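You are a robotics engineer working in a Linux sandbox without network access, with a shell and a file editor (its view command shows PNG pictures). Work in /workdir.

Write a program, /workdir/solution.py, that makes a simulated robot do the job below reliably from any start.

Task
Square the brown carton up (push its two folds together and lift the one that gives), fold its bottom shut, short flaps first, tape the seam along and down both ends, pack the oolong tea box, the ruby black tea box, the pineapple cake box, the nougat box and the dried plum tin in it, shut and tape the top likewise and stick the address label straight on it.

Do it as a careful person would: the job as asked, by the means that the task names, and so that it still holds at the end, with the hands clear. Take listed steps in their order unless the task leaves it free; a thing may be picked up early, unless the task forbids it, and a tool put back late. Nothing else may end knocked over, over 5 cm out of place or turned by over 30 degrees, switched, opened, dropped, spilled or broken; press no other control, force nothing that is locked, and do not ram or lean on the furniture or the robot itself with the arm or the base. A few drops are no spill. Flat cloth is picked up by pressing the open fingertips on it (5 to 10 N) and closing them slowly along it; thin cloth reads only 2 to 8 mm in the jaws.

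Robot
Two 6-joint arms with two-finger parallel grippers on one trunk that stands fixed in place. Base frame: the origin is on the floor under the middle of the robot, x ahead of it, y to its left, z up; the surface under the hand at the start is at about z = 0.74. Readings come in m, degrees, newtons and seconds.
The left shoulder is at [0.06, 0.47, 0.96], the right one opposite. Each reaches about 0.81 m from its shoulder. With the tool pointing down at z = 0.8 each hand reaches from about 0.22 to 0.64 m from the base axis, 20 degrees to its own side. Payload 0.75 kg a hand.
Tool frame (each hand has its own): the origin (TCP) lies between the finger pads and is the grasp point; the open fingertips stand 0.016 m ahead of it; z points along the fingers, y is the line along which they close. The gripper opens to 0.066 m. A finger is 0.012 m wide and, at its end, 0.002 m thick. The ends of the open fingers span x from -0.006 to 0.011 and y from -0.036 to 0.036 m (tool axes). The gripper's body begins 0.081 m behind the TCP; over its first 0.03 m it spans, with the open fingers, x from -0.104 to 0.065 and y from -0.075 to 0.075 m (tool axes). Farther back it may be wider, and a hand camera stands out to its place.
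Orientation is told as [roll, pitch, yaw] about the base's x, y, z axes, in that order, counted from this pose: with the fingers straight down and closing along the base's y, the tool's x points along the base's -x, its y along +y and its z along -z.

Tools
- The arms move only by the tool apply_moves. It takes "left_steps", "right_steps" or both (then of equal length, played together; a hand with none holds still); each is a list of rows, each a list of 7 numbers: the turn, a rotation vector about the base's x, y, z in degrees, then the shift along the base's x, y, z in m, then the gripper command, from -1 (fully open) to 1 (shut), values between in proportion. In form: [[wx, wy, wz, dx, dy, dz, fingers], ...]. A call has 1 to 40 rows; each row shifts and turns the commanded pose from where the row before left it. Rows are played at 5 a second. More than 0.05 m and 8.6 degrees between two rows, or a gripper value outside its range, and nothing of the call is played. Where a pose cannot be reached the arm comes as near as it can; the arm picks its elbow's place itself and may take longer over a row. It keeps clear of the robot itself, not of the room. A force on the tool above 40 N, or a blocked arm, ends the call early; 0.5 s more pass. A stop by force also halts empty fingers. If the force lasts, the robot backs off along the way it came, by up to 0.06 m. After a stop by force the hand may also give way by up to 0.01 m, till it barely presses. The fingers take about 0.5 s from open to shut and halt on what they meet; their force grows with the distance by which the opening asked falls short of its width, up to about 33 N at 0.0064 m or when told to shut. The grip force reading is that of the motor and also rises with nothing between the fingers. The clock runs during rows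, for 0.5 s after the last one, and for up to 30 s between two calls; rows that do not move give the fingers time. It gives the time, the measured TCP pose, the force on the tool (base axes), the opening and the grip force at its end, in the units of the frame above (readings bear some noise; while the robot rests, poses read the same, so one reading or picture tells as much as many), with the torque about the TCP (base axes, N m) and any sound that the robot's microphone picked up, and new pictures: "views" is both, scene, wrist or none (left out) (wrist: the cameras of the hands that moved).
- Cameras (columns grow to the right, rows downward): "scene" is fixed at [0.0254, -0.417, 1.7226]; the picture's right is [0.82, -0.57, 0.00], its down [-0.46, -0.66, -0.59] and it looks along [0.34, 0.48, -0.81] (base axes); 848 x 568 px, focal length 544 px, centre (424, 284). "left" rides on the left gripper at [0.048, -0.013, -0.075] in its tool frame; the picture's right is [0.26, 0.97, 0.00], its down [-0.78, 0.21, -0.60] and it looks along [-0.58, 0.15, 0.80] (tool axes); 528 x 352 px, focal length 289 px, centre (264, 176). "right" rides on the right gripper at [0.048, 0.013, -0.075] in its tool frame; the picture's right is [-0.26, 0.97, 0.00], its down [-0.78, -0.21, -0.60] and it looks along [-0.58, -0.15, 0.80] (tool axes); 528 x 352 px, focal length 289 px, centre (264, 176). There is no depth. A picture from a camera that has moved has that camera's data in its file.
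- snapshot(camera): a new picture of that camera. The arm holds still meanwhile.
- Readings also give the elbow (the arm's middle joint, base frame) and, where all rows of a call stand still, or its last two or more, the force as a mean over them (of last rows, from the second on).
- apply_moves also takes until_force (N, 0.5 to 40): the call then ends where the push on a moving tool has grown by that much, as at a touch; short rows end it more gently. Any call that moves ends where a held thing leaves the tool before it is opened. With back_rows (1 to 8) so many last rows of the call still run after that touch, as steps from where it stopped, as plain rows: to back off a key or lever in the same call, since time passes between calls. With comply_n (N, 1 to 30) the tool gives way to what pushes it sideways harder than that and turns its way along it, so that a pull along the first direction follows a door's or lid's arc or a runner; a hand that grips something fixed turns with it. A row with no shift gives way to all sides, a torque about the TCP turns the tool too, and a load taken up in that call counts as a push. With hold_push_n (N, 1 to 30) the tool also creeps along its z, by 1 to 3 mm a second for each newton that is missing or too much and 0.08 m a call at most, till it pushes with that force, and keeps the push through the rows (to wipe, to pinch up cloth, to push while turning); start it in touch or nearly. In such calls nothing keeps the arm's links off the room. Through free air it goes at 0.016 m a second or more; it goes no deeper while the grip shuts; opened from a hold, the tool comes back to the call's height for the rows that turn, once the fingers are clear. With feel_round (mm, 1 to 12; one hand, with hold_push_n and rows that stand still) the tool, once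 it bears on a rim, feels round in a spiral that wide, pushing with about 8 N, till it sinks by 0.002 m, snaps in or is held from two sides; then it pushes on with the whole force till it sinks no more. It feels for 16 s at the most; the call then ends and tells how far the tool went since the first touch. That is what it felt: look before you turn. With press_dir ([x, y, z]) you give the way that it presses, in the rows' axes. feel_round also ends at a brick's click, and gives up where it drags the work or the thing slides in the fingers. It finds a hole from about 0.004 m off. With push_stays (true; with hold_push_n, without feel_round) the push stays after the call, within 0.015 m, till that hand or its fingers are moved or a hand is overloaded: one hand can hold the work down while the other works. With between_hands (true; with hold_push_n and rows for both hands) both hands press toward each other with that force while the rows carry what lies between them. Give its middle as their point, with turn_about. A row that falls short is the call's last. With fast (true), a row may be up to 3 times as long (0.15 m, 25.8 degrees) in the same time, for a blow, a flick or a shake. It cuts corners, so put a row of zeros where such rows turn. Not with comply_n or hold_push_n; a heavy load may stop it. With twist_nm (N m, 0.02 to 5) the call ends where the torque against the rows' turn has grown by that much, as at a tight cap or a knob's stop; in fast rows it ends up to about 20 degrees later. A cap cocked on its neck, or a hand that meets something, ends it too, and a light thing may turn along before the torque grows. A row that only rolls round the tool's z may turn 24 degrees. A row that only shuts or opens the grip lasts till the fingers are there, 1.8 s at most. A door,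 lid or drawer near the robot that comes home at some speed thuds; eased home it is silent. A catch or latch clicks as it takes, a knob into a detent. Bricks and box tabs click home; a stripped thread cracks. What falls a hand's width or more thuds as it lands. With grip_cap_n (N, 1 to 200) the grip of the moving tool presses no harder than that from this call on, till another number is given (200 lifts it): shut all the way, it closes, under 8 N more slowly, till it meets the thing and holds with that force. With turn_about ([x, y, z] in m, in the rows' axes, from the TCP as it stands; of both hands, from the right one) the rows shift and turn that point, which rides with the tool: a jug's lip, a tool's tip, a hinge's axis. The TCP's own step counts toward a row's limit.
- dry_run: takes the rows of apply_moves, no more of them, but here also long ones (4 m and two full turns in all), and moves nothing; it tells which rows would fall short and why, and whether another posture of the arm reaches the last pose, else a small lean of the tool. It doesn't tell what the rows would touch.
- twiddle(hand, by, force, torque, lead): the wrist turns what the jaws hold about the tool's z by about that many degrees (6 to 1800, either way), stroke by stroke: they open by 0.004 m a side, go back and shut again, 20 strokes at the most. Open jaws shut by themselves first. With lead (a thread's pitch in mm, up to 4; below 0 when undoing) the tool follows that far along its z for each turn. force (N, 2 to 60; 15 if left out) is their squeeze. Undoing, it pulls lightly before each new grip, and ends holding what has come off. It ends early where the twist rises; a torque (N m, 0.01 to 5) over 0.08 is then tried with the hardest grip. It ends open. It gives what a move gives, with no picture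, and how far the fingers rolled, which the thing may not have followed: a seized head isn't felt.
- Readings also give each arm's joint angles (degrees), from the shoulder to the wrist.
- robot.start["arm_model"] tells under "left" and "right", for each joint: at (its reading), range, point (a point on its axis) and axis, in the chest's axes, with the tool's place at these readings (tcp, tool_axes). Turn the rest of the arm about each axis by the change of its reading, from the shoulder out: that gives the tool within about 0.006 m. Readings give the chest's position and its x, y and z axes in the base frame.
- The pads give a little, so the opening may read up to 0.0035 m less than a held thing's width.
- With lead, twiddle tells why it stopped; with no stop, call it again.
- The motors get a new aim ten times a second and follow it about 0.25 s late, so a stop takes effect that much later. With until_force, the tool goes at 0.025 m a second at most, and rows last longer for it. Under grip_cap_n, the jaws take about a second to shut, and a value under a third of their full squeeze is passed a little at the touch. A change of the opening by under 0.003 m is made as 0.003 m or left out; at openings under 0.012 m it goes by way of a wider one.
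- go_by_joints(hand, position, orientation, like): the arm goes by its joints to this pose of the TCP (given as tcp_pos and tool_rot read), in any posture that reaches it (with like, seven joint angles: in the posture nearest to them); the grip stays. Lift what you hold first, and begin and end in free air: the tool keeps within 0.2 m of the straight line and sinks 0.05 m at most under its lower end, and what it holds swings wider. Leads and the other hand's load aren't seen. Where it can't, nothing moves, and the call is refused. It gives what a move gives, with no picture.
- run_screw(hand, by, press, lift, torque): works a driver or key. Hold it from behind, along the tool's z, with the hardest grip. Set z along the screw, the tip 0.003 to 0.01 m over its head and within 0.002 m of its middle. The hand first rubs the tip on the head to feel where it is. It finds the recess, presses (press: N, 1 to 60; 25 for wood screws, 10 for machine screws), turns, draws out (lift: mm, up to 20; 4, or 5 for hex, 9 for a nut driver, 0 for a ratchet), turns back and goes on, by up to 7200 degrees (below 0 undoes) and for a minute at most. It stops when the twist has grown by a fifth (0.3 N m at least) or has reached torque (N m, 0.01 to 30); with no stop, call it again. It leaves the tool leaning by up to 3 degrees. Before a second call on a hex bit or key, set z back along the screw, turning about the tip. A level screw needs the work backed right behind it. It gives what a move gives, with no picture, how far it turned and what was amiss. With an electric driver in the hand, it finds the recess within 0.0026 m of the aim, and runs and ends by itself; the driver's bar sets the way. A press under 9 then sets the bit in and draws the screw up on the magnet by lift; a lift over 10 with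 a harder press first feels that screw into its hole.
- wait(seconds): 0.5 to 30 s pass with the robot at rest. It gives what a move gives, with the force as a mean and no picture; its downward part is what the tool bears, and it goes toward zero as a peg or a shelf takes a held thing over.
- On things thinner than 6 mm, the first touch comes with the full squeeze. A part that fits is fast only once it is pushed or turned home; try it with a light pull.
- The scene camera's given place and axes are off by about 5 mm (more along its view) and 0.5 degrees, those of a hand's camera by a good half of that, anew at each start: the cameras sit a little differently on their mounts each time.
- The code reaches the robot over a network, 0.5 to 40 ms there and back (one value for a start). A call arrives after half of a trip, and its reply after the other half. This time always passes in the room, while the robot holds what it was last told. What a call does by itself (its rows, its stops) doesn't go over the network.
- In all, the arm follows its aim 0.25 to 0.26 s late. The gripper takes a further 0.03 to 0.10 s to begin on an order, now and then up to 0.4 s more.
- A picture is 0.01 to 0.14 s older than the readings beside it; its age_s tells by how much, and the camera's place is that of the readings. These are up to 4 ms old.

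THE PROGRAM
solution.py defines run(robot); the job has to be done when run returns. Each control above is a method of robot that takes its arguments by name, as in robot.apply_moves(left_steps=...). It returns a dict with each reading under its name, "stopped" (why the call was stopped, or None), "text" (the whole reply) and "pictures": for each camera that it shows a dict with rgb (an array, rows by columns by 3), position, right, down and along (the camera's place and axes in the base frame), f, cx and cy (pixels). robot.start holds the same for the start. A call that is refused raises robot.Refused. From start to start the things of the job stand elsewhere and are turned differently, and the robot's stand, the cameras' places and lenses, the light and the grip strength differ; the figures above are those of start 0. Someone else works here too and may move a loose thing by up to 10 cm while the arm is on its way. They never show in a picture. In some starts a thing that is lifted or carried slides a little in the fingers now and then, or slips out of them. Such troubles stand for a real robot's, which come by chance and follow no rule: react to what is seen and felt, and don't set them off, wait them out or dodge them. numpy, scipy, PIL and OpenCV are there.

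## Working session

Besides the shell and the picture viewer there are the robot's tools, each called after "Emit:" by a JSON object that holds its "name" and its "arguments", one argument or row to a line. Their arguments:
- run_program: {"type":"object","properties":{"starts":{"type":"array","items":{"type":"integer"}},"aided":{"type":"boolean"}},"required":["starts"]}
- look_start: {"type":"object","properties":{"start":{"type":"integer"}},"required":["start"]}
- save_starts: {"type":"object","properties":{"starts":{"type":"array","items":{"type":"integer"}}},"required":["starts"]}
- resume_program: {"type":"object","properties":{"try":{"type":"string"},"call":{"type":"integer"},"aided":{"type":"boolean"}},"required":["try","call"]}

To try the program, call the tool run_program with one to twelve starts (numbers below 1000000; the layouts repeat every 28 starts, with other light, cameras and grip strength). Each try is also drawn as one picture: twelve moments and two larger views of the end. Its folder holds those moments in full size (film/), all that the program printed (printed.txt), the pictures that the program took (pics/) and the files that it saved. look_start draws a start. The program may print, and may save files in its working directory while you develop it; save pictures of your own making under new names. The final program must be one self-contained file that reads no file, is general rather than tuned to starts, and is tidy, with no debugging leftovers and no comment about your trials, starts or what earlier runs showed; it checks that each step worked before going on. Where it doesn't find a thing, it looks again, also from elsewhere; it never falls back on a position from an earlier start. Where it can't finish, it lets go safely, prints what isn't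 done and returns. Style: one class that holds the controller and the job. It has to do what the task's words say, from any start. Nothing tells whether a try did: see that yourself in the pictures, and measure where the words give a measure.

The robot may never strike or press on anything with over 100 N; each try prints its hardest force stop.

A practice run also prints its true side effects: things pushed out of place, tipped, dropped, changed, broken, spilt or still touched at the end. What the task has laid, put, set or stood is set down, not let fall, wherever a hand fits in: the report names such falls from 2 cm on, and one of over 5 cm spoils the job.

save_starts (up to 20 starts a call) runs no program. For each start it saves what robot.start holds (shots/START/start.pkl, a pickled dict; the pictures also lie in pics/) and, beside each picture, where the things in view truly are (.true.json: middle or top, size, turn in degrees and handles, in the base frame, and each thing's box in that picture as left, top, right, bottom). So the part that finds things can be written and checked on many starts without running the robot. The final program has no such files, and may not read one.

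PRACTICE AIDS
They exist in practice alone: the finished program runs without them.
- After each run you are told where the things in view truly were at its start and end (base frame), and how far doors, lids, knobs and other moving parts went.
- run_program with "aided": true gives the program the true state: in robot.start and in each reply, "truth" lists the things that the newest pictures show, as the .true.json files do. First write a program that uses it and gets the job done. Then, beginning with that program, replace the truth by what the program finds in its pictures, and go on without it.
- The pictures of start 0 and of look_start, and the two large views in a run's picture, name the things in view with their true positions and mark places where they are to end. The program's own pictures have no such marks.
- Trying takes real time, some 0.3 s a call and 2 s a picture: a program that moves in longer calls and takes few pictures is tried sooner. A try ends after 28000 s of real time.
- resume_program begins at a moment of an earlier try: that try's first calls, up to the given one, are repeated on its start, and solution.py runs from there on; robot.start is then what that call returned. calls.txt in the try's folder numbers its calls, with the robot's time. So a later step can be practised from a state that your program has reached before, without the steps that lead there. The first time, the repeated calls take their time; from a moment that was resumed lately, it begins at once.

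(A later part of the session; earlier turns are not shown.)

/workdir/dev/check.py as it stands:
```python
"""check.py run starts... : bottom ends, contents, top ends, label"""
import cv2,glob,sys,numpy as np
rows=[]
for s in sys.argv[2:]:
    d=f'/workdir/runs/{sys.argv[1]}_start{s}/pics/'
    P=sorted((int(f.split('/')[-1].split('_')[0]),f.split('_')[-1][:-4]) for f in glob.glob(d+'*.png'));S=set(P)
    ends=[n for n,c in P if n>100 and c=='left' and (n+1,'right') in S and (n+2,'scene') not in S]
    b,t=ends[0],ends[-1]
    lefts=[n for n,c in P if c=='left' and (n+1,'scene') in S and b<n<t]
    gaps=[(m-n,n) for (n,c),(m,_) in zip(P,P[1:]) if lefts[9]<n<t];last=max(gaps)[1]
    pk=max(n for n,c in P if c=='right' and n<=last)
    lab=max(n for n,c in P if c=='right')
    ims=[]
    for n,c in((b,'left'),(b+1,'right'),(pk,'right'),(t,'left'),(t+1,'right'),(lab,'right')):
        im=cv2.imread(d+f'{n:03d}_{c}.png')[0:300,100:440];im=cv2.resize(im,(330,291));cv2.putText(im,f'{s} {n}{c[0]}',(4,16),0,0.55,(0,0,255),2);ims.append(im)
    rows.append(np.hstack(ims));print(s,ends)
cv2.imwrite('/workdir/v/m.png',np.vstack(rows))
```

View /workdir/v/m.png

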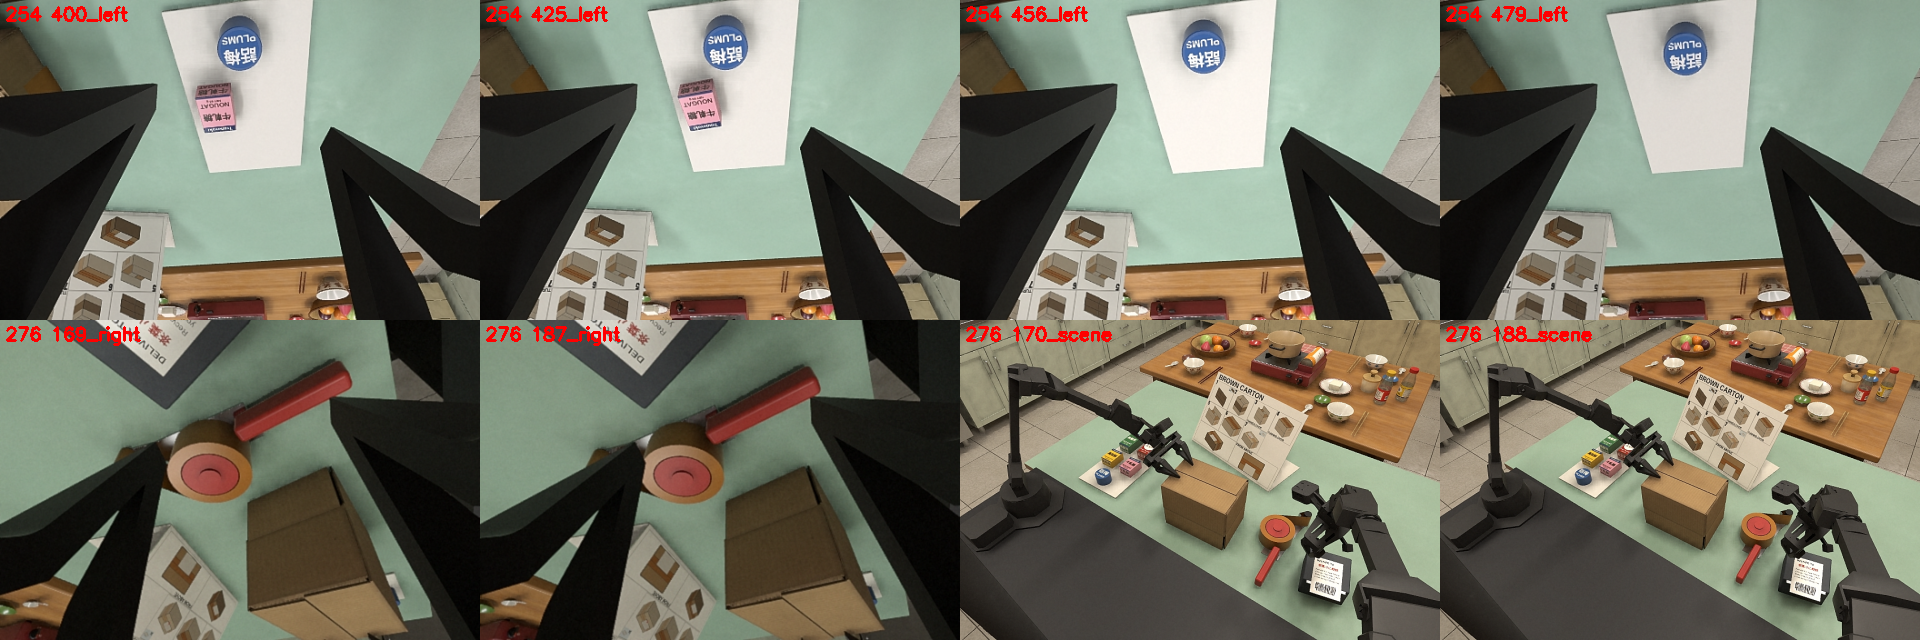

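Emit:
{"name": "run_program", "arguments": {
  "starts": [287,290,298,305]
}}

```text
start 287: the program ran to its end; ended at 1038 s after 594 calls; force stops 0; side effects: none; picture: runs/113_start287/film.png
truly, at the start (base frame, m): brown carton middle [0.47, 0.105, 0.742], turned -90.0 degrees; oolong tea box middle [0.536, 0.388, 0.766], turned -92.0 degrees; brown carton inside top [0.425, 0.105, 0.818], turned -90.0 degrees; ruby black tea box middle [0.533, 0.294, 0.766], turned -92.0 degrees; pineapple cake box middle [0.423, 0.392, 0.764], turned -92.0 degrees; nougat box middle [0.42, 0.298, 0.764], turned -92.0 degrees; dried plum tin middle [0.325, 0.348, 0.766], turned -92.0 degrees; address label middle [0.404, -0.437, 0.815], turned -81.0 degrees; brown carton back bottom flap middle [0.381, -0.045, 0.751], turned to 0.0 degrees (shut 90.0, open 0.0); brown carton right bottom flap middle [0.385, -0.08, 0.744], turned to -0.0 degrees (shut 90.0, open 0.0); brown carton front bottom flap middle [0.381, 0.105, 0.742], turned to 0.0 degrees (shut 90.0, open 0.0); brown carton left bottom flap middle [0.385, 0.14, 0.748], turned to 0.0 degrees (shut 90.0, open 0.0); brown carton back wall middle [0.47, -0.045, 0.751], turned to 178.0 degrees (shut 90.0, open 0.0); brown carton right wall middle [0.47, -0.08, 0.744], turned to 2.0 degrees (shut 90.0, open 0.0); brown carton left wall middle [0.47, 0.14, 0.748], turned to 2.0 degrees (shut 90.0, open 0.0); white parts board middle [0.437, 0.344, 0.743], turned -92.0 degrees
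truly, at the end (base frame, m): brown carton middle [0.453, 0.038, 0.792], turned -88.0 degrees; address label middle [0.354, 0.036, 0.845], turned 4.0 degrees; brown carton right top flap middle [0.381, -0.036, 0.839], turned to 90.0 degrees (shut 90.0, open 0.0); brown carton left top flap middle [0.372, 0.111, 0.839], turned to 90.0 degrees (shut 90.0, open 0.0); brown carton back top flap middle [0.338, 0.039, 0.843], turned to 90.3 degrees (shut 90.0, open 0.0); brown carton right wall middle [0.381, -0.074, 0.792], turned to 91.9 degrees (shut 90.0, open 0.0); brown carton front top flap middle [0.415, 0.037, 0.843], turned to 90.0 degrees (shut 90.0, open 0.0); brown carton left wall middle [0.372, 0.149, 0.792], turned to 91.9 degrees (shut 90.0, open 0.0); brown carton back wall middle [0.3, 0.037, 0.792], turned to 88.1 degrees (shut 90.0, open 0.0); red tape gun middle [0.445, -0.249, 0.769], turned 8.0 degrees
truly, parts that move: brown carton back bottom flap turns from 90 (shut) to 0 (open) degrees: 0 at the start, -8.3 to 90.3 on the way, 90 at the end; brown carton right bottom flap turns from 90 (shut) to 0 (open) degrees: -0 at the start, -5.1 to 130.1 on the way, 89.7 at the end; brown carton front bottom flap turns from 90 (shut) to 0 (open) degrees: 0 at the start, -0.1 to 90.3 on the way, 90 at the end; brown carton left bottom flap turns from 90 (shut) to 0 (open) degrees: 0 at the start, -5.3 to 133.8 on the way, 89.7 at the end; brown carton back wall turns from 90 (shut) to 0 (open) degrees: 178 at the start, 45 to 178 on the way, 88.1 at the end; brown carton right wall turns from 90 (shut) to 0 (open) degrees: 2 at the start, 2 to 135 on the way, 91.9 at the end; brown carton left wall turns from 90 (shut) to 0 (open) degrees: 2 at the start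, 2 to 135 on the way, 91.9 at the end; brown carton left top flap turns from 90 (shut) to 0 (open) degrees: 0 at the start, -101.7 to 133.7 on the way, 90 at the end
The job is done.

start 290: the program ran to its end; ended at 1057 s after 587 calls; force stops 0; side effects: none; picture: runs/113_start290/film.png
truly, at the start (base frame, m): brown carton middle [0.47, 0.105, 0.742], turned -90.0 degrees; oolong tea box middle [0.572, 0.408, 0.766], turned -93.0 degrees; brown carton inside top [0.425, 0.105, 0.818], turned -90.0 degrees; ruby black tea box middle [0.567, 0.314, 0.766], turned -93.0 degrees; pineapple cake box middle [0.459, 0.414, 0.764], turned -93.0 degrees; nougat box middle [0.455, 0.32, 0.764], turned -93.0 degrees; dried plum tin middle [0.36, 0.371, 0.766], turned -93.0 degrees; address label middle [0.479, -0.425, 0.815], turned -87.0 degrees; brown carton back bottom flap middle [0.381, -0.045, 0.751], turned to 0.0 degrees (shut 90.0, open 0.0); brown carton right bottom flap middle [0.385, -0.08, 0.744], turned to -0.0 degrees (shut 90.0, open 0.0); brown carton back wall middle [0.47, -0.045, 0.751], turned to 178.0 degrees (shut 90.0, open 0.0); brown carton front bottom flap middle [0.381, 0.105, 0.742], turned to 0.0 degrees (shut 90.0, open 0.0); brown carton left bottom flap middle [0.385, 0.14, 0.748], turned to 0.0 degrees (shut 90.0, open 0.0); brown carton left wall middle [0.47, 0.14, 0.748], turned to 2.0 degrees (shut 90.0, open 0.0); brown carton back top flap middle [0.559, -0.045, 0.751], turned to 0.0 degrees (shut 90.0, open 0.0); brown carton front top flap middle [0.559, 0.105, 0.742], turned to 0.0 degrees (shut 90.0, open 0.0)
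truly, at the end (base frame, m): brown carton middle [0.437, 0.043, 0.792], turned -88.0 degrees; address label middle [0.339, 0.038, 0.845], turned 2.0 degrees; brown carton right top flap middle [0.363, -0.03, 0.839], turned to 89.9 degrees (shut 90.0, open 0.0); brown carton left top flap middle [0.356, 0.117, 0.839], turned to 89.9 degrees (shut 90.0, open 0.0); brown carton back top flap middle [0.321, 0.045, 0.843], turned to 90.3 degrees (shut 90.0, open 0.0); brown carton right wall middle [0.363, -0.068, 0.792], turned to 91.8 degrees (shut 90.0, open 0.0); brown carton front top flap middle [0.399, 0.042, 0.843], turned to 90.1 degrees (shut 90.0, open 0.0); brown carton left wall middle [0.356, 0.155, 0.792], turned to 91.8 degrees (shut 90.0, open 0.0); brown carton back wall middle [0.283, 0.043, 0.792], turned to 88.2 degrees (shut 90.0, open 0.0); red tape gun middle [0.459, -0.254, 0.769], turned 16.0 degrees
truly, parts that move: brown carton back bottom flap turns from 90 (shut) to 0 (open) degrees: 0 at the start, -6.2 to 90.3 on the way, 90 at the end; brown carton right bottom flap turns from 90 (shut) to 0 (open) degrees: -0 at the start, -1.5 to 133.1 on the way, 89.7 at the end; brown carton back wall turns from 90 (shut) to 0 (open) degrees: 178 at the start, 45 to 178 on the way, 88.2 at the end; brown carton front bottom flap turns from 90 (shut) to 0 (open) degrees: 0 at the start, -0.1 to 90.3 on the way, 90 at the end; brown carton left bottom flap turns from 90 (shut) to 0 (open) degrees: 0 at the start, 0 to 133.1 on the way, 89.7 at the end; brown carton left wall turns from 90 (shut) to 0 (open) degrees: 2 at the start, 2 to 135 on the way, 91.8 at the end; brown carton back top flap turns from 90 (shut) to 0 (open) degrees: 0 at the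 start, -100.8 to 90.3 on the way, 90.3 at the end; brown carton front top flap turns from 90 (shut) to 0 (open) degrees: 0 at the start, -93.3 to 90.3 on the way, 90.1 at the end
The job is done.

start 298: the program ran to its end; ended at 1084 s after 616 calls; force stops 0; side effects: nougat box was let fall 2 cm into its place; picture: runs/113_start298/film.png
truly, at the start (base frame, m): brown carton middle [0.42, 0.055, 0.742], turned -90.0 degrees; oolong tea box middle [0.522, 0.368, 0.766], turned -100.0 degrees; brown carton inside top [0.375, 0.055, 0.818], turned -90.0 degrees; ruby black tea box middle [0.507, 0.275, 0.766], turned -100.0 degrees; pineapple cake box middle [0.411, 0.387, 0.764], turned -100.0 degrees; nougat box middle [0.395, 0.294, 0.764], turned -100.0 degrees; dried plum tin middle [0.307, 0.357, 0.766], turned -100.0 degrees; address label middle [0.375, -0.485, 0.815], turned -79.0 degrees; brown carton back bottom flap middle [0.331, -0.095, 0.751], turned to 0.0 degrees (shut 90.0, open 0.0); brown carton front bottom flap middle [0.331, 0.055, 0.742], turned to 0.0 degrees (shut 90.0, open 0.0); brown carton left bottom flap middle [0.335, 0.09, 0.748], turned to 0.0 degrees (shut 90.0, open 0.0); brown carton back wall middle [0.42, -0.095, 0.751], turned to 178.0 degrees (shut 90.0, open 0.0); brown carton left wall middle [0.42, 0.09, 0.748], turned to 2.0 degrees (shut 90.0, open 0.0); white parts board middle [0.418, 0.338, 0.743], turned -100.0 degrees; brown carton back top flap middle [0.509, -0.095, 0.751], turned to 0.0 degrees (shut 90.0, open 0.0); brown carton front top flap middle [0.509, 0.055, 0.742], turned to 0.0 degrees (shut 90.0, open 0.0)
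truly, at the end (base frame, m): brown carton middle [0.428, 0.039, 0.792], turned -88.0 degrees; address label middle [0.354, 0.012, 0.845], turned 5.0 degrees; brown carton right top flap middle [0.355, -0.034, 0.839], turned to 90.0 degrees (shut 90.0, open 0.0); brown carton left top flap middle [0.348, 0.113, 0.839], turned to 90.0 degrees (shut 90.0, open 0.0); brown carton back top flap middle [0.313, 0.041, 0.843], turned to 90.3 degrees (shut 90.0, open 0.0); brown carton right wall middle [0.354, -0.072, 0.792], turned to 91.9 degrees (shut 90.0, open 0.0); brown carton front top flap middle [0.39, 0.038, 0.843], turned to 90.2 degrees (shut 90.0, open 0.0); brown carton left wall middle [0.348, 0.152, 0.792], turned to 91.9 degrees (shut 90.0, open 0.0); brown carton back wall middle [0.275, 0.04, 0.792], turned to 88.1 degrees (shut 90.0, open 0.0); red tape gun middle [0.413, -0.3, 0.769], turned 13.0 degrees
truly, parts that move: brown carton back bottom flap turns from 90 (shut) to 0 (open) degrees: 0 at the start, -7 to 90.3 on the way, 90 at the end; brown carton front bottom flap turns from 90 (shut) to 0 (open) degrees: 0 at the start, -0.3 to 90.3 on the way, 90 at the end; brown carton left bottom flap turns from 90 (shut) to 0 (open) degrees: 0 at the start, 0 to 134 on the way, 89.7 at the end; brown carton back wall turns from 90 (shut) to 0 (open) degrees: 178 at the start, 45 to 178 on the way, 88.1 at the end; brown carton left wall turns from 90 (shut) to 0 (open) degrees: 2 at the start, 2 to 135 on the way, 91.9 at the end; brown carton back top flap turns from 90 (shut) to 0 (open) degrees: 0 at the start, -107.2 to 90.3 on the way, 90.3 at the end; brown carton front top flap turns from 90 (shut) to 0 (open) degrees: 0 at the start, -98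 to 90.3 on the way, 90.2 at the end; brown carton right wall turns from 90 (shut) to 0 (open) degrees: 2 at the start, 2 to 135 on the way, 91.9 at the end
The job is done.

start 305: the program ran to its end; ended at 186 s after 104 calls; force stops 0; side effects: none; picture: runs/113_start305/film.png
truly, at the start (base frame, m): brown carton middle [0.42, 0.055, 0.742], turned -90.0 degrees; oolong tea box middle [0.495, 0.342, 0.766], turned -91.0 degrees; brown carton inside top [0.375, 0.055, 0.818], turned -90.0 degrees; ruby black tea box middle [0.493, 0.248, 0.766], turned -91.0 degrees; pineapple cake box middle [0.382, 0.344, 0.764], turned -91.0 degrees; nougat box middle [0.38, 0.25, 0.764], turned -91.0 degrees; dried plum tin middle [0.284, 0.298, 0.766], turned -91.0 degrees; address label middle [0.442, -0.499, 0.815], turned -71.0 degrees; brown carton back bottom flap middle [0.331, -0.095, 0.751], turned to 0.0 degrees (shut 90.0, open 0.0); brown carton back wall middle [0.42, -0.095, 0.751], turned to 178.0 degrees (shut 90.0, open 0.0); brown carton front bottom flap middle [0.331, 0.055, 0.742], turned to 0.0 degrees (shut 90.0, open 0.0); brown carton right bottom flap middle [0.335, -0.13, 0.744], turned to -0.0 degrees (shut 90.0, open 0.0); brown carton left bottom flap middle [0.335, 0.09, 0.748], turned to 0.0 degrees (shut 90.0, open 0.0); brown carton right wall middle [0.42, -0.13, 0.744], turned to 2.0 degrees (shut 90.0, open 0.0); brown carton left wall middle [0.42, 0.09, 0.748], turned to 2.0 degrees (shut 90.0, open 0.0); brown carton back top flap middle [0.509, -0.095, 0.751], turned to 0.0 degrees (shut 90.0, open 0.0)
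truly, at the end (base frame, m): brown carton middle [0.42, 0.055, 0.742], turned -90.0 degrees; oolong tea box middle [0.495, 0.342, 0.766], turned -91.0 degrees; brown carton inside top [0.375, 0.055, 0.818], turned -90.0 degrees; ruby black tea box middle [0.493, 0.248, 0.766], turned -91.0 degrees; pineapple cake box middle [0.382, 0.344, 0.764], turned -91.0 degrees; nougat box middle [0.38, 0.25, 0.764], turned -91.0 degrees; dried plum tin middle [0.284, 0.298, 0.766], turned -91.0 degrees; address label middle [0.442, -0.499, 0.815], turned -71.0 degrees; red tape gun middle [0.441, -0.305, 0.769], turned 6.0 degrees; brown carton left wall middle [0.42, 0.09, 0.748], turned to 2.0 degrees (shut 90.0, open 0.0); brown carton right wall middle [0.42, -0.13, 0.744], turned to 2.0 degrees (shut 90.0, open 0.0); brown carton left bottom flap middle [0.335, 0.09, 0.748], turned to 0.0 degrees (shut 90.0, open 0.0); brown carton right bottom flap middle [0.335, -0.13, 0.744], turned to -0.0 degrees (shut 90.0, open 0.0); brown carton back wall middle [0.42, -0.095, 0.751], turned to 178.0 degrees (shut 90.0, open 0.0); brown carton back bottom flap middle [0.331, -0.095, 0.751], turned to 0.0 degrees (shut 90.0, open 0.0); white parts board middle [0.396, 0.297, 0.743], turned -91.0 degrees
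truly, parts that move: brown carton back bottom flap turns from 90 (shut) to 0 (open) degrees: 0 at the start, 0 to 0 on the way, 0 at the end; brown carton back wall turns from 90 (shut) to 0 (open) degrees: 178 at the start, 178 to 178 on the way, 178 at the end; brown carton front bottom flap turns from 90 (shut) to 0 (open) degrees: 0 at the start, 0 to 0 on the way, 0 at the end; brown carton right bottom flap turns from 90 (shut) to 0 (open) degrees: -0 at the start, -0 to -0 on the way, -0 at the end; brown carton left bottom flap turns from 90 (shut) to 0 (open) degrees: 0 at the start, 0 to 0 on the way, 0 at the end; brown carton right wall turns from 90 (shut) to 0 (open) degrees: 2 at the start, 2 to 2 on the way, 2 at the end; brown carton left wall turns from 90 (shut) to 0 (open) degrees: 2 at the start, 2 to 2 on the way, 2 at the end; brown carton back top flap turns from 90 (shut) to 0 (open) degrees: 0 at the start, 0 to 0 on the way, 0 at the end
trying again: the carton is not to be seen
trying again: the carton is not to be seen
trying again: the carton is not to be seen
Not done: opening the carton out (the carton is not to be seen); standing it up; squaring it up; closing its bottom; turning it over; spreading its top flaps; packing the oolong tea box; packing the ruby black tea box; packing the pineapple cake box; packing the nougat box; packing the dried plum tin; closing its top; labelling it
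```

```bash
cd /workdir; ls runs/113_start305/pics | grep png | sed 's/.png//' | tr '\n' ' '; python3 - <<'E'
import cv2,glob,numpy as np
fs=[f for f in sorted(glob.glob('/workdir/runs/113_start305/pics/*.png')) if int(f.split('/')[-1][:3])>44][:9]
ims=[]
for f in fs:
    im=cv2.resize(cv2.imread(f),(600,400),interpolation=cv2.INTER_AREA); cv2.putText(im,f.split('/')[-1],(5,20),0,0.6,(0,0,255),2); ims.append(im)
cv2.imwrite('/workdir/v/m.png',np.vstack([np.hstack(ims[i:i+3]) for i in (0,3,6)]))
E
sed -n 53,63p solution.py; sed -n '/^def balance(/,/^# -.*shapes/p' solution.py | head -190; cat runs/113_start305/pics/051_left.json
```

```text
000_left 000_right 000_scene 004_left 005_right 008_left 009_right 012_left 013_right 016_left 017_right 020_left 021_right 024_left 025_right 028_left 029_right 032_left 033_right 036_left 037_right 040_left 041_right 044_scene 051_left 052_right 053_scene 058_left 059_right 060_scene 069_left 070_right 071_scene 078_left 079_right 080_scene 088_left 089_right 090_scene 095_left 096_right 097_scene 105_left 106_right 107_scene 113_left 114_right 115_scene FLEX = 0.0003

# The colour of the table, by which each camera is balanced.
TABLE_COLOUR = np.array([163, 190, 167])
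# Ranges of hue, saturation and brightness.
COLOURS = {"card": (20, 43, 0.24, 0.7, 0.14, 1), "red": (-12, 13, 0.4, 1, 0.14, 1), "pink": (-50, 6, 0.14, 0.38, 0.35, 1),
           "green": (75, 175, 0.2, 1, 0.2, 0.56), "yellow": (35, 62, 0.55, 1, 0.25, 1), "blue": (200, 245, 0.25, 1, 0.2, 1),
           "scarlet": (-12, 13, 0.28, 1, 0.14, 1), "maroon": (-14, 12, 0.4, 1, 0.04, 1), "amber": (17, 38, 0.6, 1, 0.25, 1),
           "white": (0, 360, 0, 0.09, 0.58, 1), "board": (0, 360, 0, 0.11, 0.42, 1),
           "table": (80, 185, 0.085, 0.28, 0.4, 1),
           "glaring yellow": (48, 68, 0.2, 1, 0.55, 1), "glaring pink": (-75, -20, 0.07, 0.14, 0.6, 1)}
def balance(views):
    """The gains that take the cast and the exposure out of a camera's pictures."""
    table = np.concatenate([view["rgb"][evidence(view, ["table"]) > 0] for view in views])
    return TABLE_COLOUR / np.median(table, 0) if len(table) > 5000 else np.ones(3)


def balanced(rgb, gains):
    return np.uint8(np.clip(rgb * gains, 0, 255 * min(gains.min(), 1)))


def outlines(view, parts):
    """Pixels of the convex parts' corners, and for each part the corners that make its outline."""
    pixels = np.float32(project(view, np.concatenate(parts))[0].clip(-3000, 3000))
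    ends = np.cumsum([len(part) for part in parts])
    return pixels, [end - len(part) + cv2.convexHull(pixels[end - len(part):end], returnPoints=False)[:, 0]
                    for part, end in zip(parts, ends)]


def silhouette(view, parts, shrink=1):
    pixels, hulls = outlines(view, parts)
    mask = np.zeros(np.array(view["rgb"].shape[:2]) // shrink, np.uint8)
    for hull in hulls:
        cv2.fillConvexPoly(mask, np.int32(((pixels[hull] + 0.5) / shrink - 0.5) * 16), 1, cv2.LINE_8, 4)
    return mask


def sample(image, pixels):
    return cv2.remap(image, np.float32(pixels), None, cv2.INTER_LINEAR, borderValue=0)


def edge_misses(view, image, shapes, reach):
    """How far out the seen edge lies along the outline of shapes[0] (nan: none there), and how far out
    each further shape moves that outline. Hidden stretches are left out."""
    pixels, hulls = outlines(view, shapes[0])
    a, b = np.concatenate(hulls), np.concatenate([np.roll(hull, -1) for hull in hulls])
    counts = np.int32(np.linalg.norm(pixels[b] - pixels[a], axis=1).clip(0, 600) / 4 + 0.5)
    t = np.concatenate([(np.arange(n) + 0.5) / max(n, 1) for n in counts])[:, None]
    a, b = np.repeat(a, counts), np.repeat(b, counts)
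    if not len(a):
        return np.zeros(0), np.zeros((0, len(shapes) - 1))
    at, out = pixels[a] * (1 - t) + pixels[b] * t, unit(pixels[b] - pixels[a])[:, ::-1] * (1, -1)
    steps = np.arange(-reach - 2.5, reach + 2.6, 0.5)
    lines = at[:, None] + steps[:, None] * out[:, None]
    profile, model = sample(image, lines), sample(np.float32(silhouette(view, shapes[0])), lines)
    free = np.where(steps > 0, np.cumsum((model > 0.5) & (steps > 1.7), 1) == 0, True)
    rise = np.cumsum(profile * free, 1)
    step = 2 * rise[:, 5:-5] - rise[:, :-10] - rise[:, 10:]
    best = (step + 0.1 * rise[:, 5:-5] - 0.02 * np.abs(steps[5:-5])).argmax(1)
    n = np.arange(len(best))
    miss = steps[5 + best] + 0.25 * (rise[n, best + 10] - rise[n, best] + 1)
    miss[step[n, best] < 5.5] = np.nan
    middle = len(steps) // 2
    keep = free[:, middle + 5] & ((np.abs(profile[:, [middle - 5, middle + 5]]).min(1) > 0.5) | np.isfinite(miss))
    moved = np.array([project(view, np.concatenate(shape))[0] - pixels for shape in shapes[1:]])
    return miss[keep], ((moved[:, a] * (1 - t) + moved[:, b] * t) * out).sum(2).T[keep]


def fit(views, colours, shape, guess, spread, search=True):
    """The values, about guess +- spread, with which the convex parts shape(values) best cover these colours.
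    Also returns the share of the outline that lies on an edge, and the values' uncertainty."""
    guess, spread = np.array(guess, float), np.array(spread, float)
    images = [evidence(view, colours) for view in views]
    z = np.zeros(len(guess))
    if search:
        small = [cv2.resize(image, None, fx=0.25, fy=0.25, interpolation=cv2.INTER_AREA) for image in images]
        random, width = np.random.default_rng(0), np.full(len(z), 0.6)

        def cover(candidate):
            parts = shape(guess + spread * candidate)
            return sum((image + 0.5 * (image < 0) * -image)[silhouette(view, parts, 4) > 0].sum()
                       * (np.linalg.norm(parts[0][0] - view["pose"][:3, 3]) / view["f"])
                       for view, image in zip(views, small))

        best = z[None]
        for n in (400, 150, 100, 100):
            best = np.r_[best, best[random.integers(len(best), size=n)] + width * random.normal(size=(n, len(z)))]
            best = best.clip(-1.3, 1.3)
            best = best[np.argsort([-cover(candidate) for candidate in best])[:6]]
            width = width * 0.45
        z = best[0]
    for reach in (14, 14, 10, 10, 7, 5, 4, 3, 3):
        shapes = [shape(guess + spread * (z + 0.01 * step)) for step in np.eye(len(z) + 1, len(z), -1)]
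        miss, moves = map(np.concatenate, zip(*(edge_misses(*pair, shapes, reach) for pair in zip(views, images))))
        found = np.isfinite(miss)
        miss, moves = miss[found], moves[found] * 100
        step = np.zeros(len(z))
        for scale in (reach / 2, reach / 3, reach / 4):
            weight = 0.2 / scale / (1 + ((miss - moves @ step) / scale) ** 2) ** 2
            covariance = np.linalg.inv(moves.T * weight @ moves + np.eye(len(z)))
            step = covariance @ (moves.T * weight @ miss - z)
        z = z + step
    share = (np.abs(miss - moves @ step) < 1.5).sum() / (len(found) + 10)
    return guess + spread * z, share, spread * np.sqrt(np.diag(covariance))


def rim(length, width):
    """Points round a box's or, where length and width are the same, a tin's outline, and the way out at each."""
    if length == width:
        out = np.array([bearing(a, 0) for a in range(0, 360, 9)])
        return out * length / 2, out
    out = np.repeat([X, Y, -X, -Y], 10, 0)
    return (out + np.tile(np.linspace(-0.9, 0.9, 10), 4)[:, None] * np.cross(Z, out)) * (length / 2, width / 2, 0), out


def match(views, colour, size, spread):
    """The x, y, turn and z, within the spread, of the foot of a printed box or tin: where its colour and its brand's
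    blue band lie, and its edges fall on the pictures' edges. A view counts as far as neither robot nor carton hides
    the thing, and one view tells no z. Also returns how well colour and edges agree."""
    outline, out = rim(*size[:2])
    top, random = size[2] * Z, np.random.default_rng(0)

    def layers(view):
        own = evidence(view, [name for name in (colour, "glaring " + colour) if name in COLOURS]) > 0
        bare = cv2.morphologyEx(np.uint8(evidence(view, ["board"]) > 0), cv2.MORPH_OPEN, np.ones((4, 4))) & ~own
        masks = own, ~own & (evidence(view, ["blue"]) > 0), bare, own | (evidence(view, ["card"]) < 0)
        return *map(np.float32, masks), np.log(np.float32(view["rgb"]) + 40)

    def seen(view, image, places, points, border=cv2.BORDER_REPLICATE):
        flat = places[:, :1] + 1j * places[:, 1:2] + np.exp(1j * np.radians(places[:, 2:3])) * (points[:, 0] + 1j * points[:, 1])
        pixels = project(view, np.dstack([flat.real, flat.imag, places[:, 3:] + points[:, 2]]))[0]
        return cv2.remap(image, np.float32(pixels), None, cv2.INTER_LINEAR, borderMode=border)

    def scores(view, own, band, bare, clear, light, places, step):
        eye = apply(inverse(placed(*places[0])), view["pose"][:3, 3])
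        facing, gap = ((eye - outline) * out).sum(1) > 0, max(step, 1.1 * np.linalg.norm(eye) / view["f"])
        inside = np.r_[0.85 * outline + top, 0.5 * outline[::2] + top, outline[facing] + top / 2]
        around = outline + 0.008 * out + ~facing[:, None] * top
        line, way = np.r_[outline + top, outline[facing]], gap * np.r_[out, out[facing]]
        inner, outer = (seen(view, light, places, line + side * way) for side in (-1, 1))
        lit = np.minimum(inner.max(2), outer.max(2)) > np.log(80)
        banded = 1 + 1.5 * np.minimum(seen(view, band, places, inside).mean(1), 0.25)
        overhang = seen(view, bare, places, outline[facing] + top / 5).mean(1)
        return (banded * seen(view, own, places, inside).mean(1) - seen(view, own, places, around).mean(1) - 0.5 * overhang,
                np.where(lit, np.tanh(np.linalg.norm(inner - outer, axis=2) / 0.45), 0.3).mean(1),
                np.clip(2 * seen(view, clear, places, inside[::3], cv2.BORDER_CONSTANT).mean(1) - 0.4, 0.02, 1))

    images, best, witnesses = [*map(layers, views)], np.zeros((1, 4)), 0
    for count, width, step, weight in ((9000, (*spread, 0), 0.004, 0.7), (7000, (0.018, 0.018, 20, 0), 0.003, 1),
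                                       (7000, (0.009, 0.009, 7, 0), 0.002, 1.3), (4000, (0.003, 0.003, 4, 0.005), 0.0015, 1.6),
                                       (2000, (0.0015, 0.0015, 1.5, 0.002), 0.001, 1.6)):
        steps = width * random.uniform(-1, 1, (count, 4)) * (1, 1, 1, witnesses > 1.4)
        steps[::3, 2] += spread[2] * (width[0] > 0.005)
        places = np.r_[best, best[random.integers(len(best), size=count)] + steps]
        tint, edges, sight = np.swapaxes([scores(view, *image, places, step) for view, image in zip(views, images)], 0, 1)
        tint, edges = np.average(tint, 0, sight), np.average(edges, 0, sight)
        order = np.argsort(-tint - weight * edges)
        crosswise = np.abs(wrap(places[order, 2] - places[order[0], 2], 180)) > 45
        best = places[np.r_[order[~crosswise][:count // 300], order[crosswise][:count // 300]]]
        witnesses = sight[:, order[0]].sum()
    return best[0], tint[order[0]], edges[order[0]]


# ---------------------------------------------------------------------- the things' shapes
{"position": [0.2608, 0.2045, 1.1331], "right": [0.8013, 0.5981, -0.014], "down": [0.4335, -0.5643, 0.7026], "along": [0.4122, -0.5691, -0.7114], "f": 289.0, "cx": 264.0, "cy": 176.0, "age_s": 0.048}
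```

View /workdir/v/m.png

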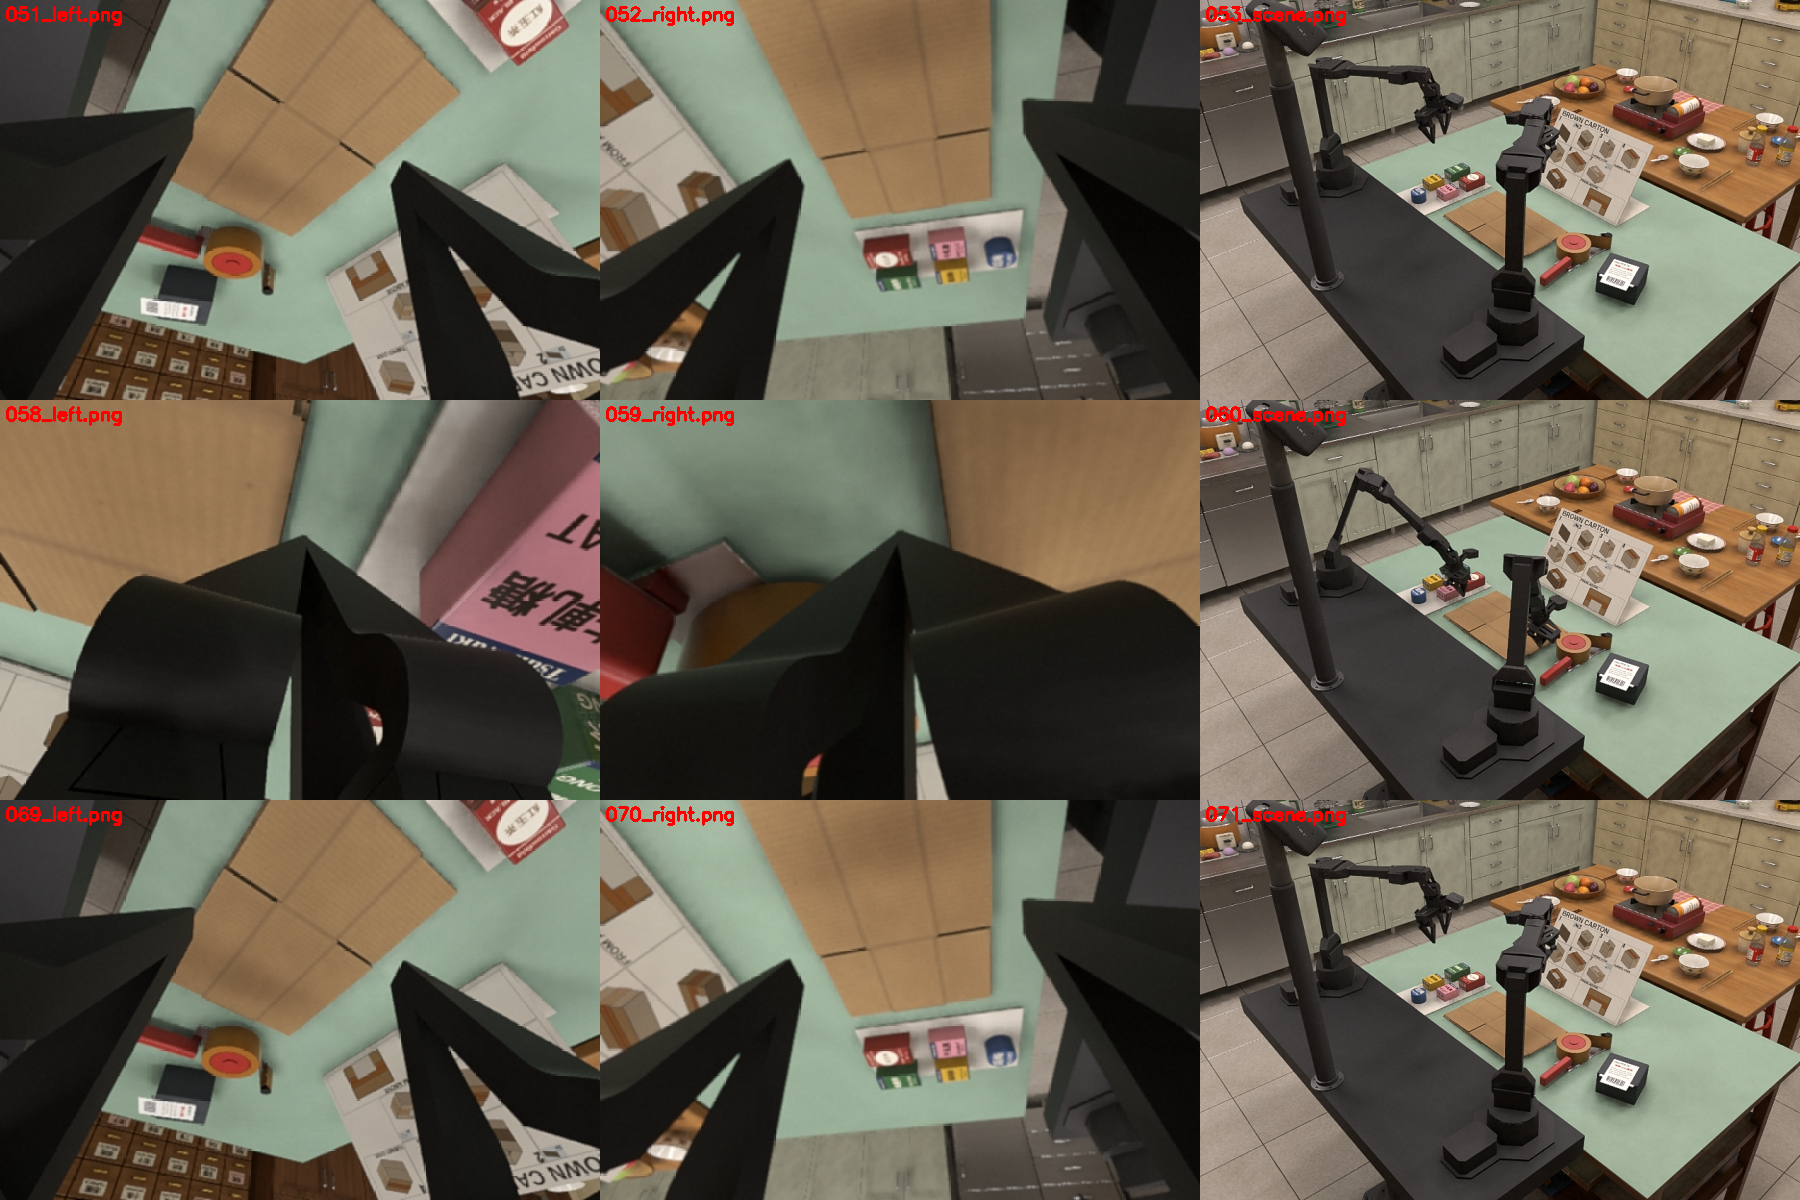

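```bash
cd /workdir && cmp solution.py keep/v111.py && echo same && grep -n "def see_lying_carton" -A45 solution.py && grep -n "def approach" -A40 solution.py && grep -n "def open_out" -A50 solution.py
```

```text
same
909:    def see_lying_carton(self, looks=None, guess=None):
910-        guess = self.box if guess is None else guess
911-        x, y, yaw, self.skew = self.locate(
912-            "carton", looks or self.looks(apply(guess, (0, -0.06, TABLE + 0.03))), ["card"],
913-            lambda p: moved(lying(*p), carton(p[3], [0] * 4, True)),
914-            (*guess[:2, 3], yaw_of(guess), self.skew), (0.05, 0.05, 10, 2 if self.skew < 5 else 15),
915-            least=0.5 if self.skew < 5 else 0.42)
916-        self.box = placed(x, y, yaw)
917-        return self.box
918-
919-    def see_carton(self, looks=None, loose=12, skew=90):
920-        """Updates the standing carton's place, skew and upper flaps."""
921-        x, y = self.box[:2, 3]
922-        found = self.locate("carton", looks or self.looks(vec(x, y, self.top() - 0.02)), ["card"],
923-                            lambda p: moved(placed(*p[:3], TABLE), carton(p[3], p[4:], self.legs)),
924-                            (x, y, yaw_of(self.box), skew, *self.flaps), (0.025, 0.025, 8, loose / 2 if self.legs else 1, *[loose] * 4),
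925-                            least=0.3 if min(self.flaps) < -20 else 0.45)
926-        self.box, self.skew, self.flaps = placed(*found[:3]), found[3], found[4:]
927-
928-    def see_gun(self, looks, guess, spread=0.05):
929-        def rest(x, y, yaw, error=0.0):
930-            return placed(x, y, yaw, TABLE + 0.029 + error) @ pose(-GRIP)
931-
932-        found = self.locate("tape gun", looks, ["scarlet"], lambda p: gun(rest(*p), roll=False),
933-                            (*apply(guess, GRIP)[:2], yaw_of(guess), 0), (spread, spread, 20, 0.004), least=0.5)
934-        self.height_errors.append(found[3])
935-        return rest(*found[:3])
936-
937-    def top(self):
938-        """The height of the shut flaps' outer face."""
939-        return TABLE + WALL + (LEG + 0.002 if self.legs else 0.004)
940-
941-    # ------------------------------------------------------------------ the job: squaring up
942-
943-    def drag(self, place):
944-        """Presses two fingertips on the flat carton and drags it to place."""
945-        def path(pitch):
946-            return [box @ tip((0, -HALF_WIDTH, TABLE + 2 * CARD + height), bearing(-90, pitch), -Z, -Z)
947-                    for box, height in ((self.box, 0.08), (self.box, 0), (place, 0), (place, 0.08))]
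948-
949-        above, on, there, off = path(easiest("left", (55, 45, 36, 28), path))
950-        self.opening["left"] = OPEN
951-        self.travel(left=[above, on, there])
952-        self.move(left=shift(z=0.015) @ on)
953-        floor = shift(z=self.touch_down(dict(left=on))["left"])
954-        self.move(left=[self.pressing("left", floor @ T, -9 * Z) for T in (on, there)], speed=0.05)
878:    def approach(self, place, hovering, see):
879-        """Hovers by a thing and looks again, until it lies where it was last seen. Returns its pose."""
880-        for _ in range(4):
881-            poses = hovering(place)
882-            self.move(**poses)
883-            self.settle(*poses)
884-            before, place = place, see([[self.view(camera) for camera in (*poses, "scene")]], place)
885-            if np.linalg.norm(difference(before, place)[3:]) < 0.008:
886-                return place
887-            self.move(**{hand: shift(z=0.03) @ T for hand, T in poses.items()})
888-        raise Trouble("the thing does not stay where it is seen")
889-
890-    # ------------------------------------------------------------------ the job: finding the things
891-
892-    def get_ready(self):
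893-        views = self.survey()
894-        self.calibrate(views)
895-        middle = vec(0.45, 0.05, TABLE)
896-
897-        def again(target):
898-            return itertools.chain([views], self.looks(target))
899-
900-        flat = carton(FLAT, [0] * 4, True)
901-        x, y, yaw = self.locate("carton", again(middle), ["card"], lambda p: moved(lying(*p, FLAT), flat),
902-                                (0.47, 0.1, 0), (0.12, 0.2, 25))
903-        self.edge = self.locate("table's edge", again(middle), ["table"],
904-                                lambda p: [block((p[0], 0.7), (y - 0.5, y + 0.4), (TABLE,))], [x - 0.2], [0.07], least=0.1)[0]
905-        self.gun_home = self.see_gun(again(vec(x, y - 0.37, TABLE)), placed(x + 0.15, y - 0.42, 0), 0.1)
906-        self.lane, self.stock, self.feeder = y - HALF_WIDTH, vec(x - 0.01, y + 0.26, BOARD), placed(x - 0.02, y - 0.54, 0, 0.815)
907-        self.box, self.skew, self.lean = placed(x, y, yaw), FLAT, {}
908-
909-    def see_lying_carton(self, looks=None, guess=None):
910-        guess = self.box if guess is None else guess
911-        x, y, yaw, self.skew = self.locate(
912-            "carton", looks or self.looks(apply(guess, (0, -0.06, TABLE + 0.03))), ["card"],
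913-            lambda p: moved(lying(*p), carton(p[3], [0] * 4, True)),
914-            (*guess[:2, 3], yaw_of(guess), self.skew), (0.05, 0.05, 10, 2 if self.skew < 5 else 15),
915-            least=0.5 if self.skew < 5 else 0.42)
916-        self.box = placed(x, y, yaw)
917-        return self.box
918-
980:    def open_out(self):
981-        """Pushes the flat carton's folds together and lifts the right one until the walls stand."""
982-        low, floor = vec(-0.02, HALF_LENGTH, TABLE + CARD), dict.fromkeys(HANDS, 0.0)
983-
984-        def finger(hand, point, lean):
985-            return self.box @ pose(point + floor[hand] * Z) @ turn(Y, -15) @ tip((0, 0, 0), bearing(-90 * SIDE[hand], 90 - lean), -X)
986-
987-        def diagonal(angle):
988-            return vec(0, -2 * HALF_LENGTH - 2 * HALF_WIDTH * cos(angle), 2 * HALF_WIDTH * sin(angle))
989-
990-        def pushing(angle, force, aside=0.0):
991-            push = self.box[:3, :3] @ unit(diagonal(angle)) * force
992-            fold = low + (0, -np.interp(angle, (56, 66, 80), (0.006, 0.085, 0.1)), 0)
993-            rise, lean = np.interp(angle, (48, 56, 90), (-0.001, 0.008, 0.018)), np.interp(angle, (48, 98), (22, 52))
994-            left = finger("left", fold + (0, 0.002 + aside, rise), 5 if aside else lean)
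995-            right = finger("right", fold + diagonal(angle) - (0, 0.004 + aside, 0.005 + 0.005 * sin(angle)), 10)
996-            return dict(left=self.pressing("left", left, push * (1, 1, 0) - 0.15 * force * Z * (angle < 30)),
997-                        right=self.pressing("right", right, -push))
998-
999-        def span():
1000-            return np.linalg.norm(apply(self.where("left"), 0.016 * Z) - apply(self.where("right"), 0.016 * Z))
1001-
1002-        def beside(height):
1003-            return dict(left=finger("left", low + (0, 0.011, height - 0.002), 10),
1004-                        right=finger("right", low + (0, diagonal(FLAT)[1] - 0.019, height - 0.002), 5))
1005-
1006-        self.see_lying_carton()
1007-        if self.skew > 24:
1008-            return
1009-        self.fetch_carton()
1010-        self.opening.update(left=0, right=0)
1011-        self.travel(**{hand: [T, beside(0)[hand]] for hand, T in beside(0.12).items()})
1012-        self.approach(self.box, lambda _: beside(0.033), self.see_lying_carton)
1013-        floor.update(self.touch_down(beside(0)))
1014-        angle = start = FLAT if self.skew < 6 else self.skew
1015-        force = 0
1016-        with contextlib.suppress(Trouble):
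1017-            for force in (2, 11):
1018-                self.move(**pushing(start, force), speed=0.04)
1019-            force *= 32 / np.clip(max(np.linalg.norm(self.reading[hand + "_force"]) for hand in HANDS), 18.5, 22)
1020-            self.move(**pushing(start, force), speed=0.03)
1021-            extra = span() - np.linalg.norm(diagonal(start))
1022-            for angle in (a for a in (14, 26, 38, 48, 56, 66, 78, 88, 98) if a > start):
1023-                for _ in range(3):
1024-                    self.move(**pushing(angle, force), speed=0.05)
1025-                    excess = span() - extra - np.linalg.norm(diagonal(angle))
1026-                    force = np.clip(force + 300 * excess, 5, 25 if angle < 50 else 18)
1027-                    if excess < 0.005:
1028-                        break
1029-                if excess > 0.015:
1030-                    break
```

```bash
cd /workdir && python3 dev/check.py 113 287 290 298 2>&1 | tail -5; ls; ls dev
```

```text
287 [270, 593]
290 [262, 586]
298 [200, 287, 611]
build.sh
crop.py
dev
keep
last.sh
mont.py
pics
runs
shots
show.sh
solution.py
src
start0
v
__pycache__
built.py
cal.py
calls.py
check.py
colors.py
corner.py
depth.py
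dev.py
draw.py
drv_main.py
errfit.py
fake.py
gains0.pkl
grip_view.py
gt2.py
gt3.py
gt4.py
gtest.py
hist.py
inhand.py
inhand2.py
layouts.json
lib.py
rect.py
rolls.py
run.py
seg.py
sfm.py
sfm_036.pkl
sim.py
simall.sh
steps.py
sub.py
t_turn.py
tour.py
truth.py
vf.py
```

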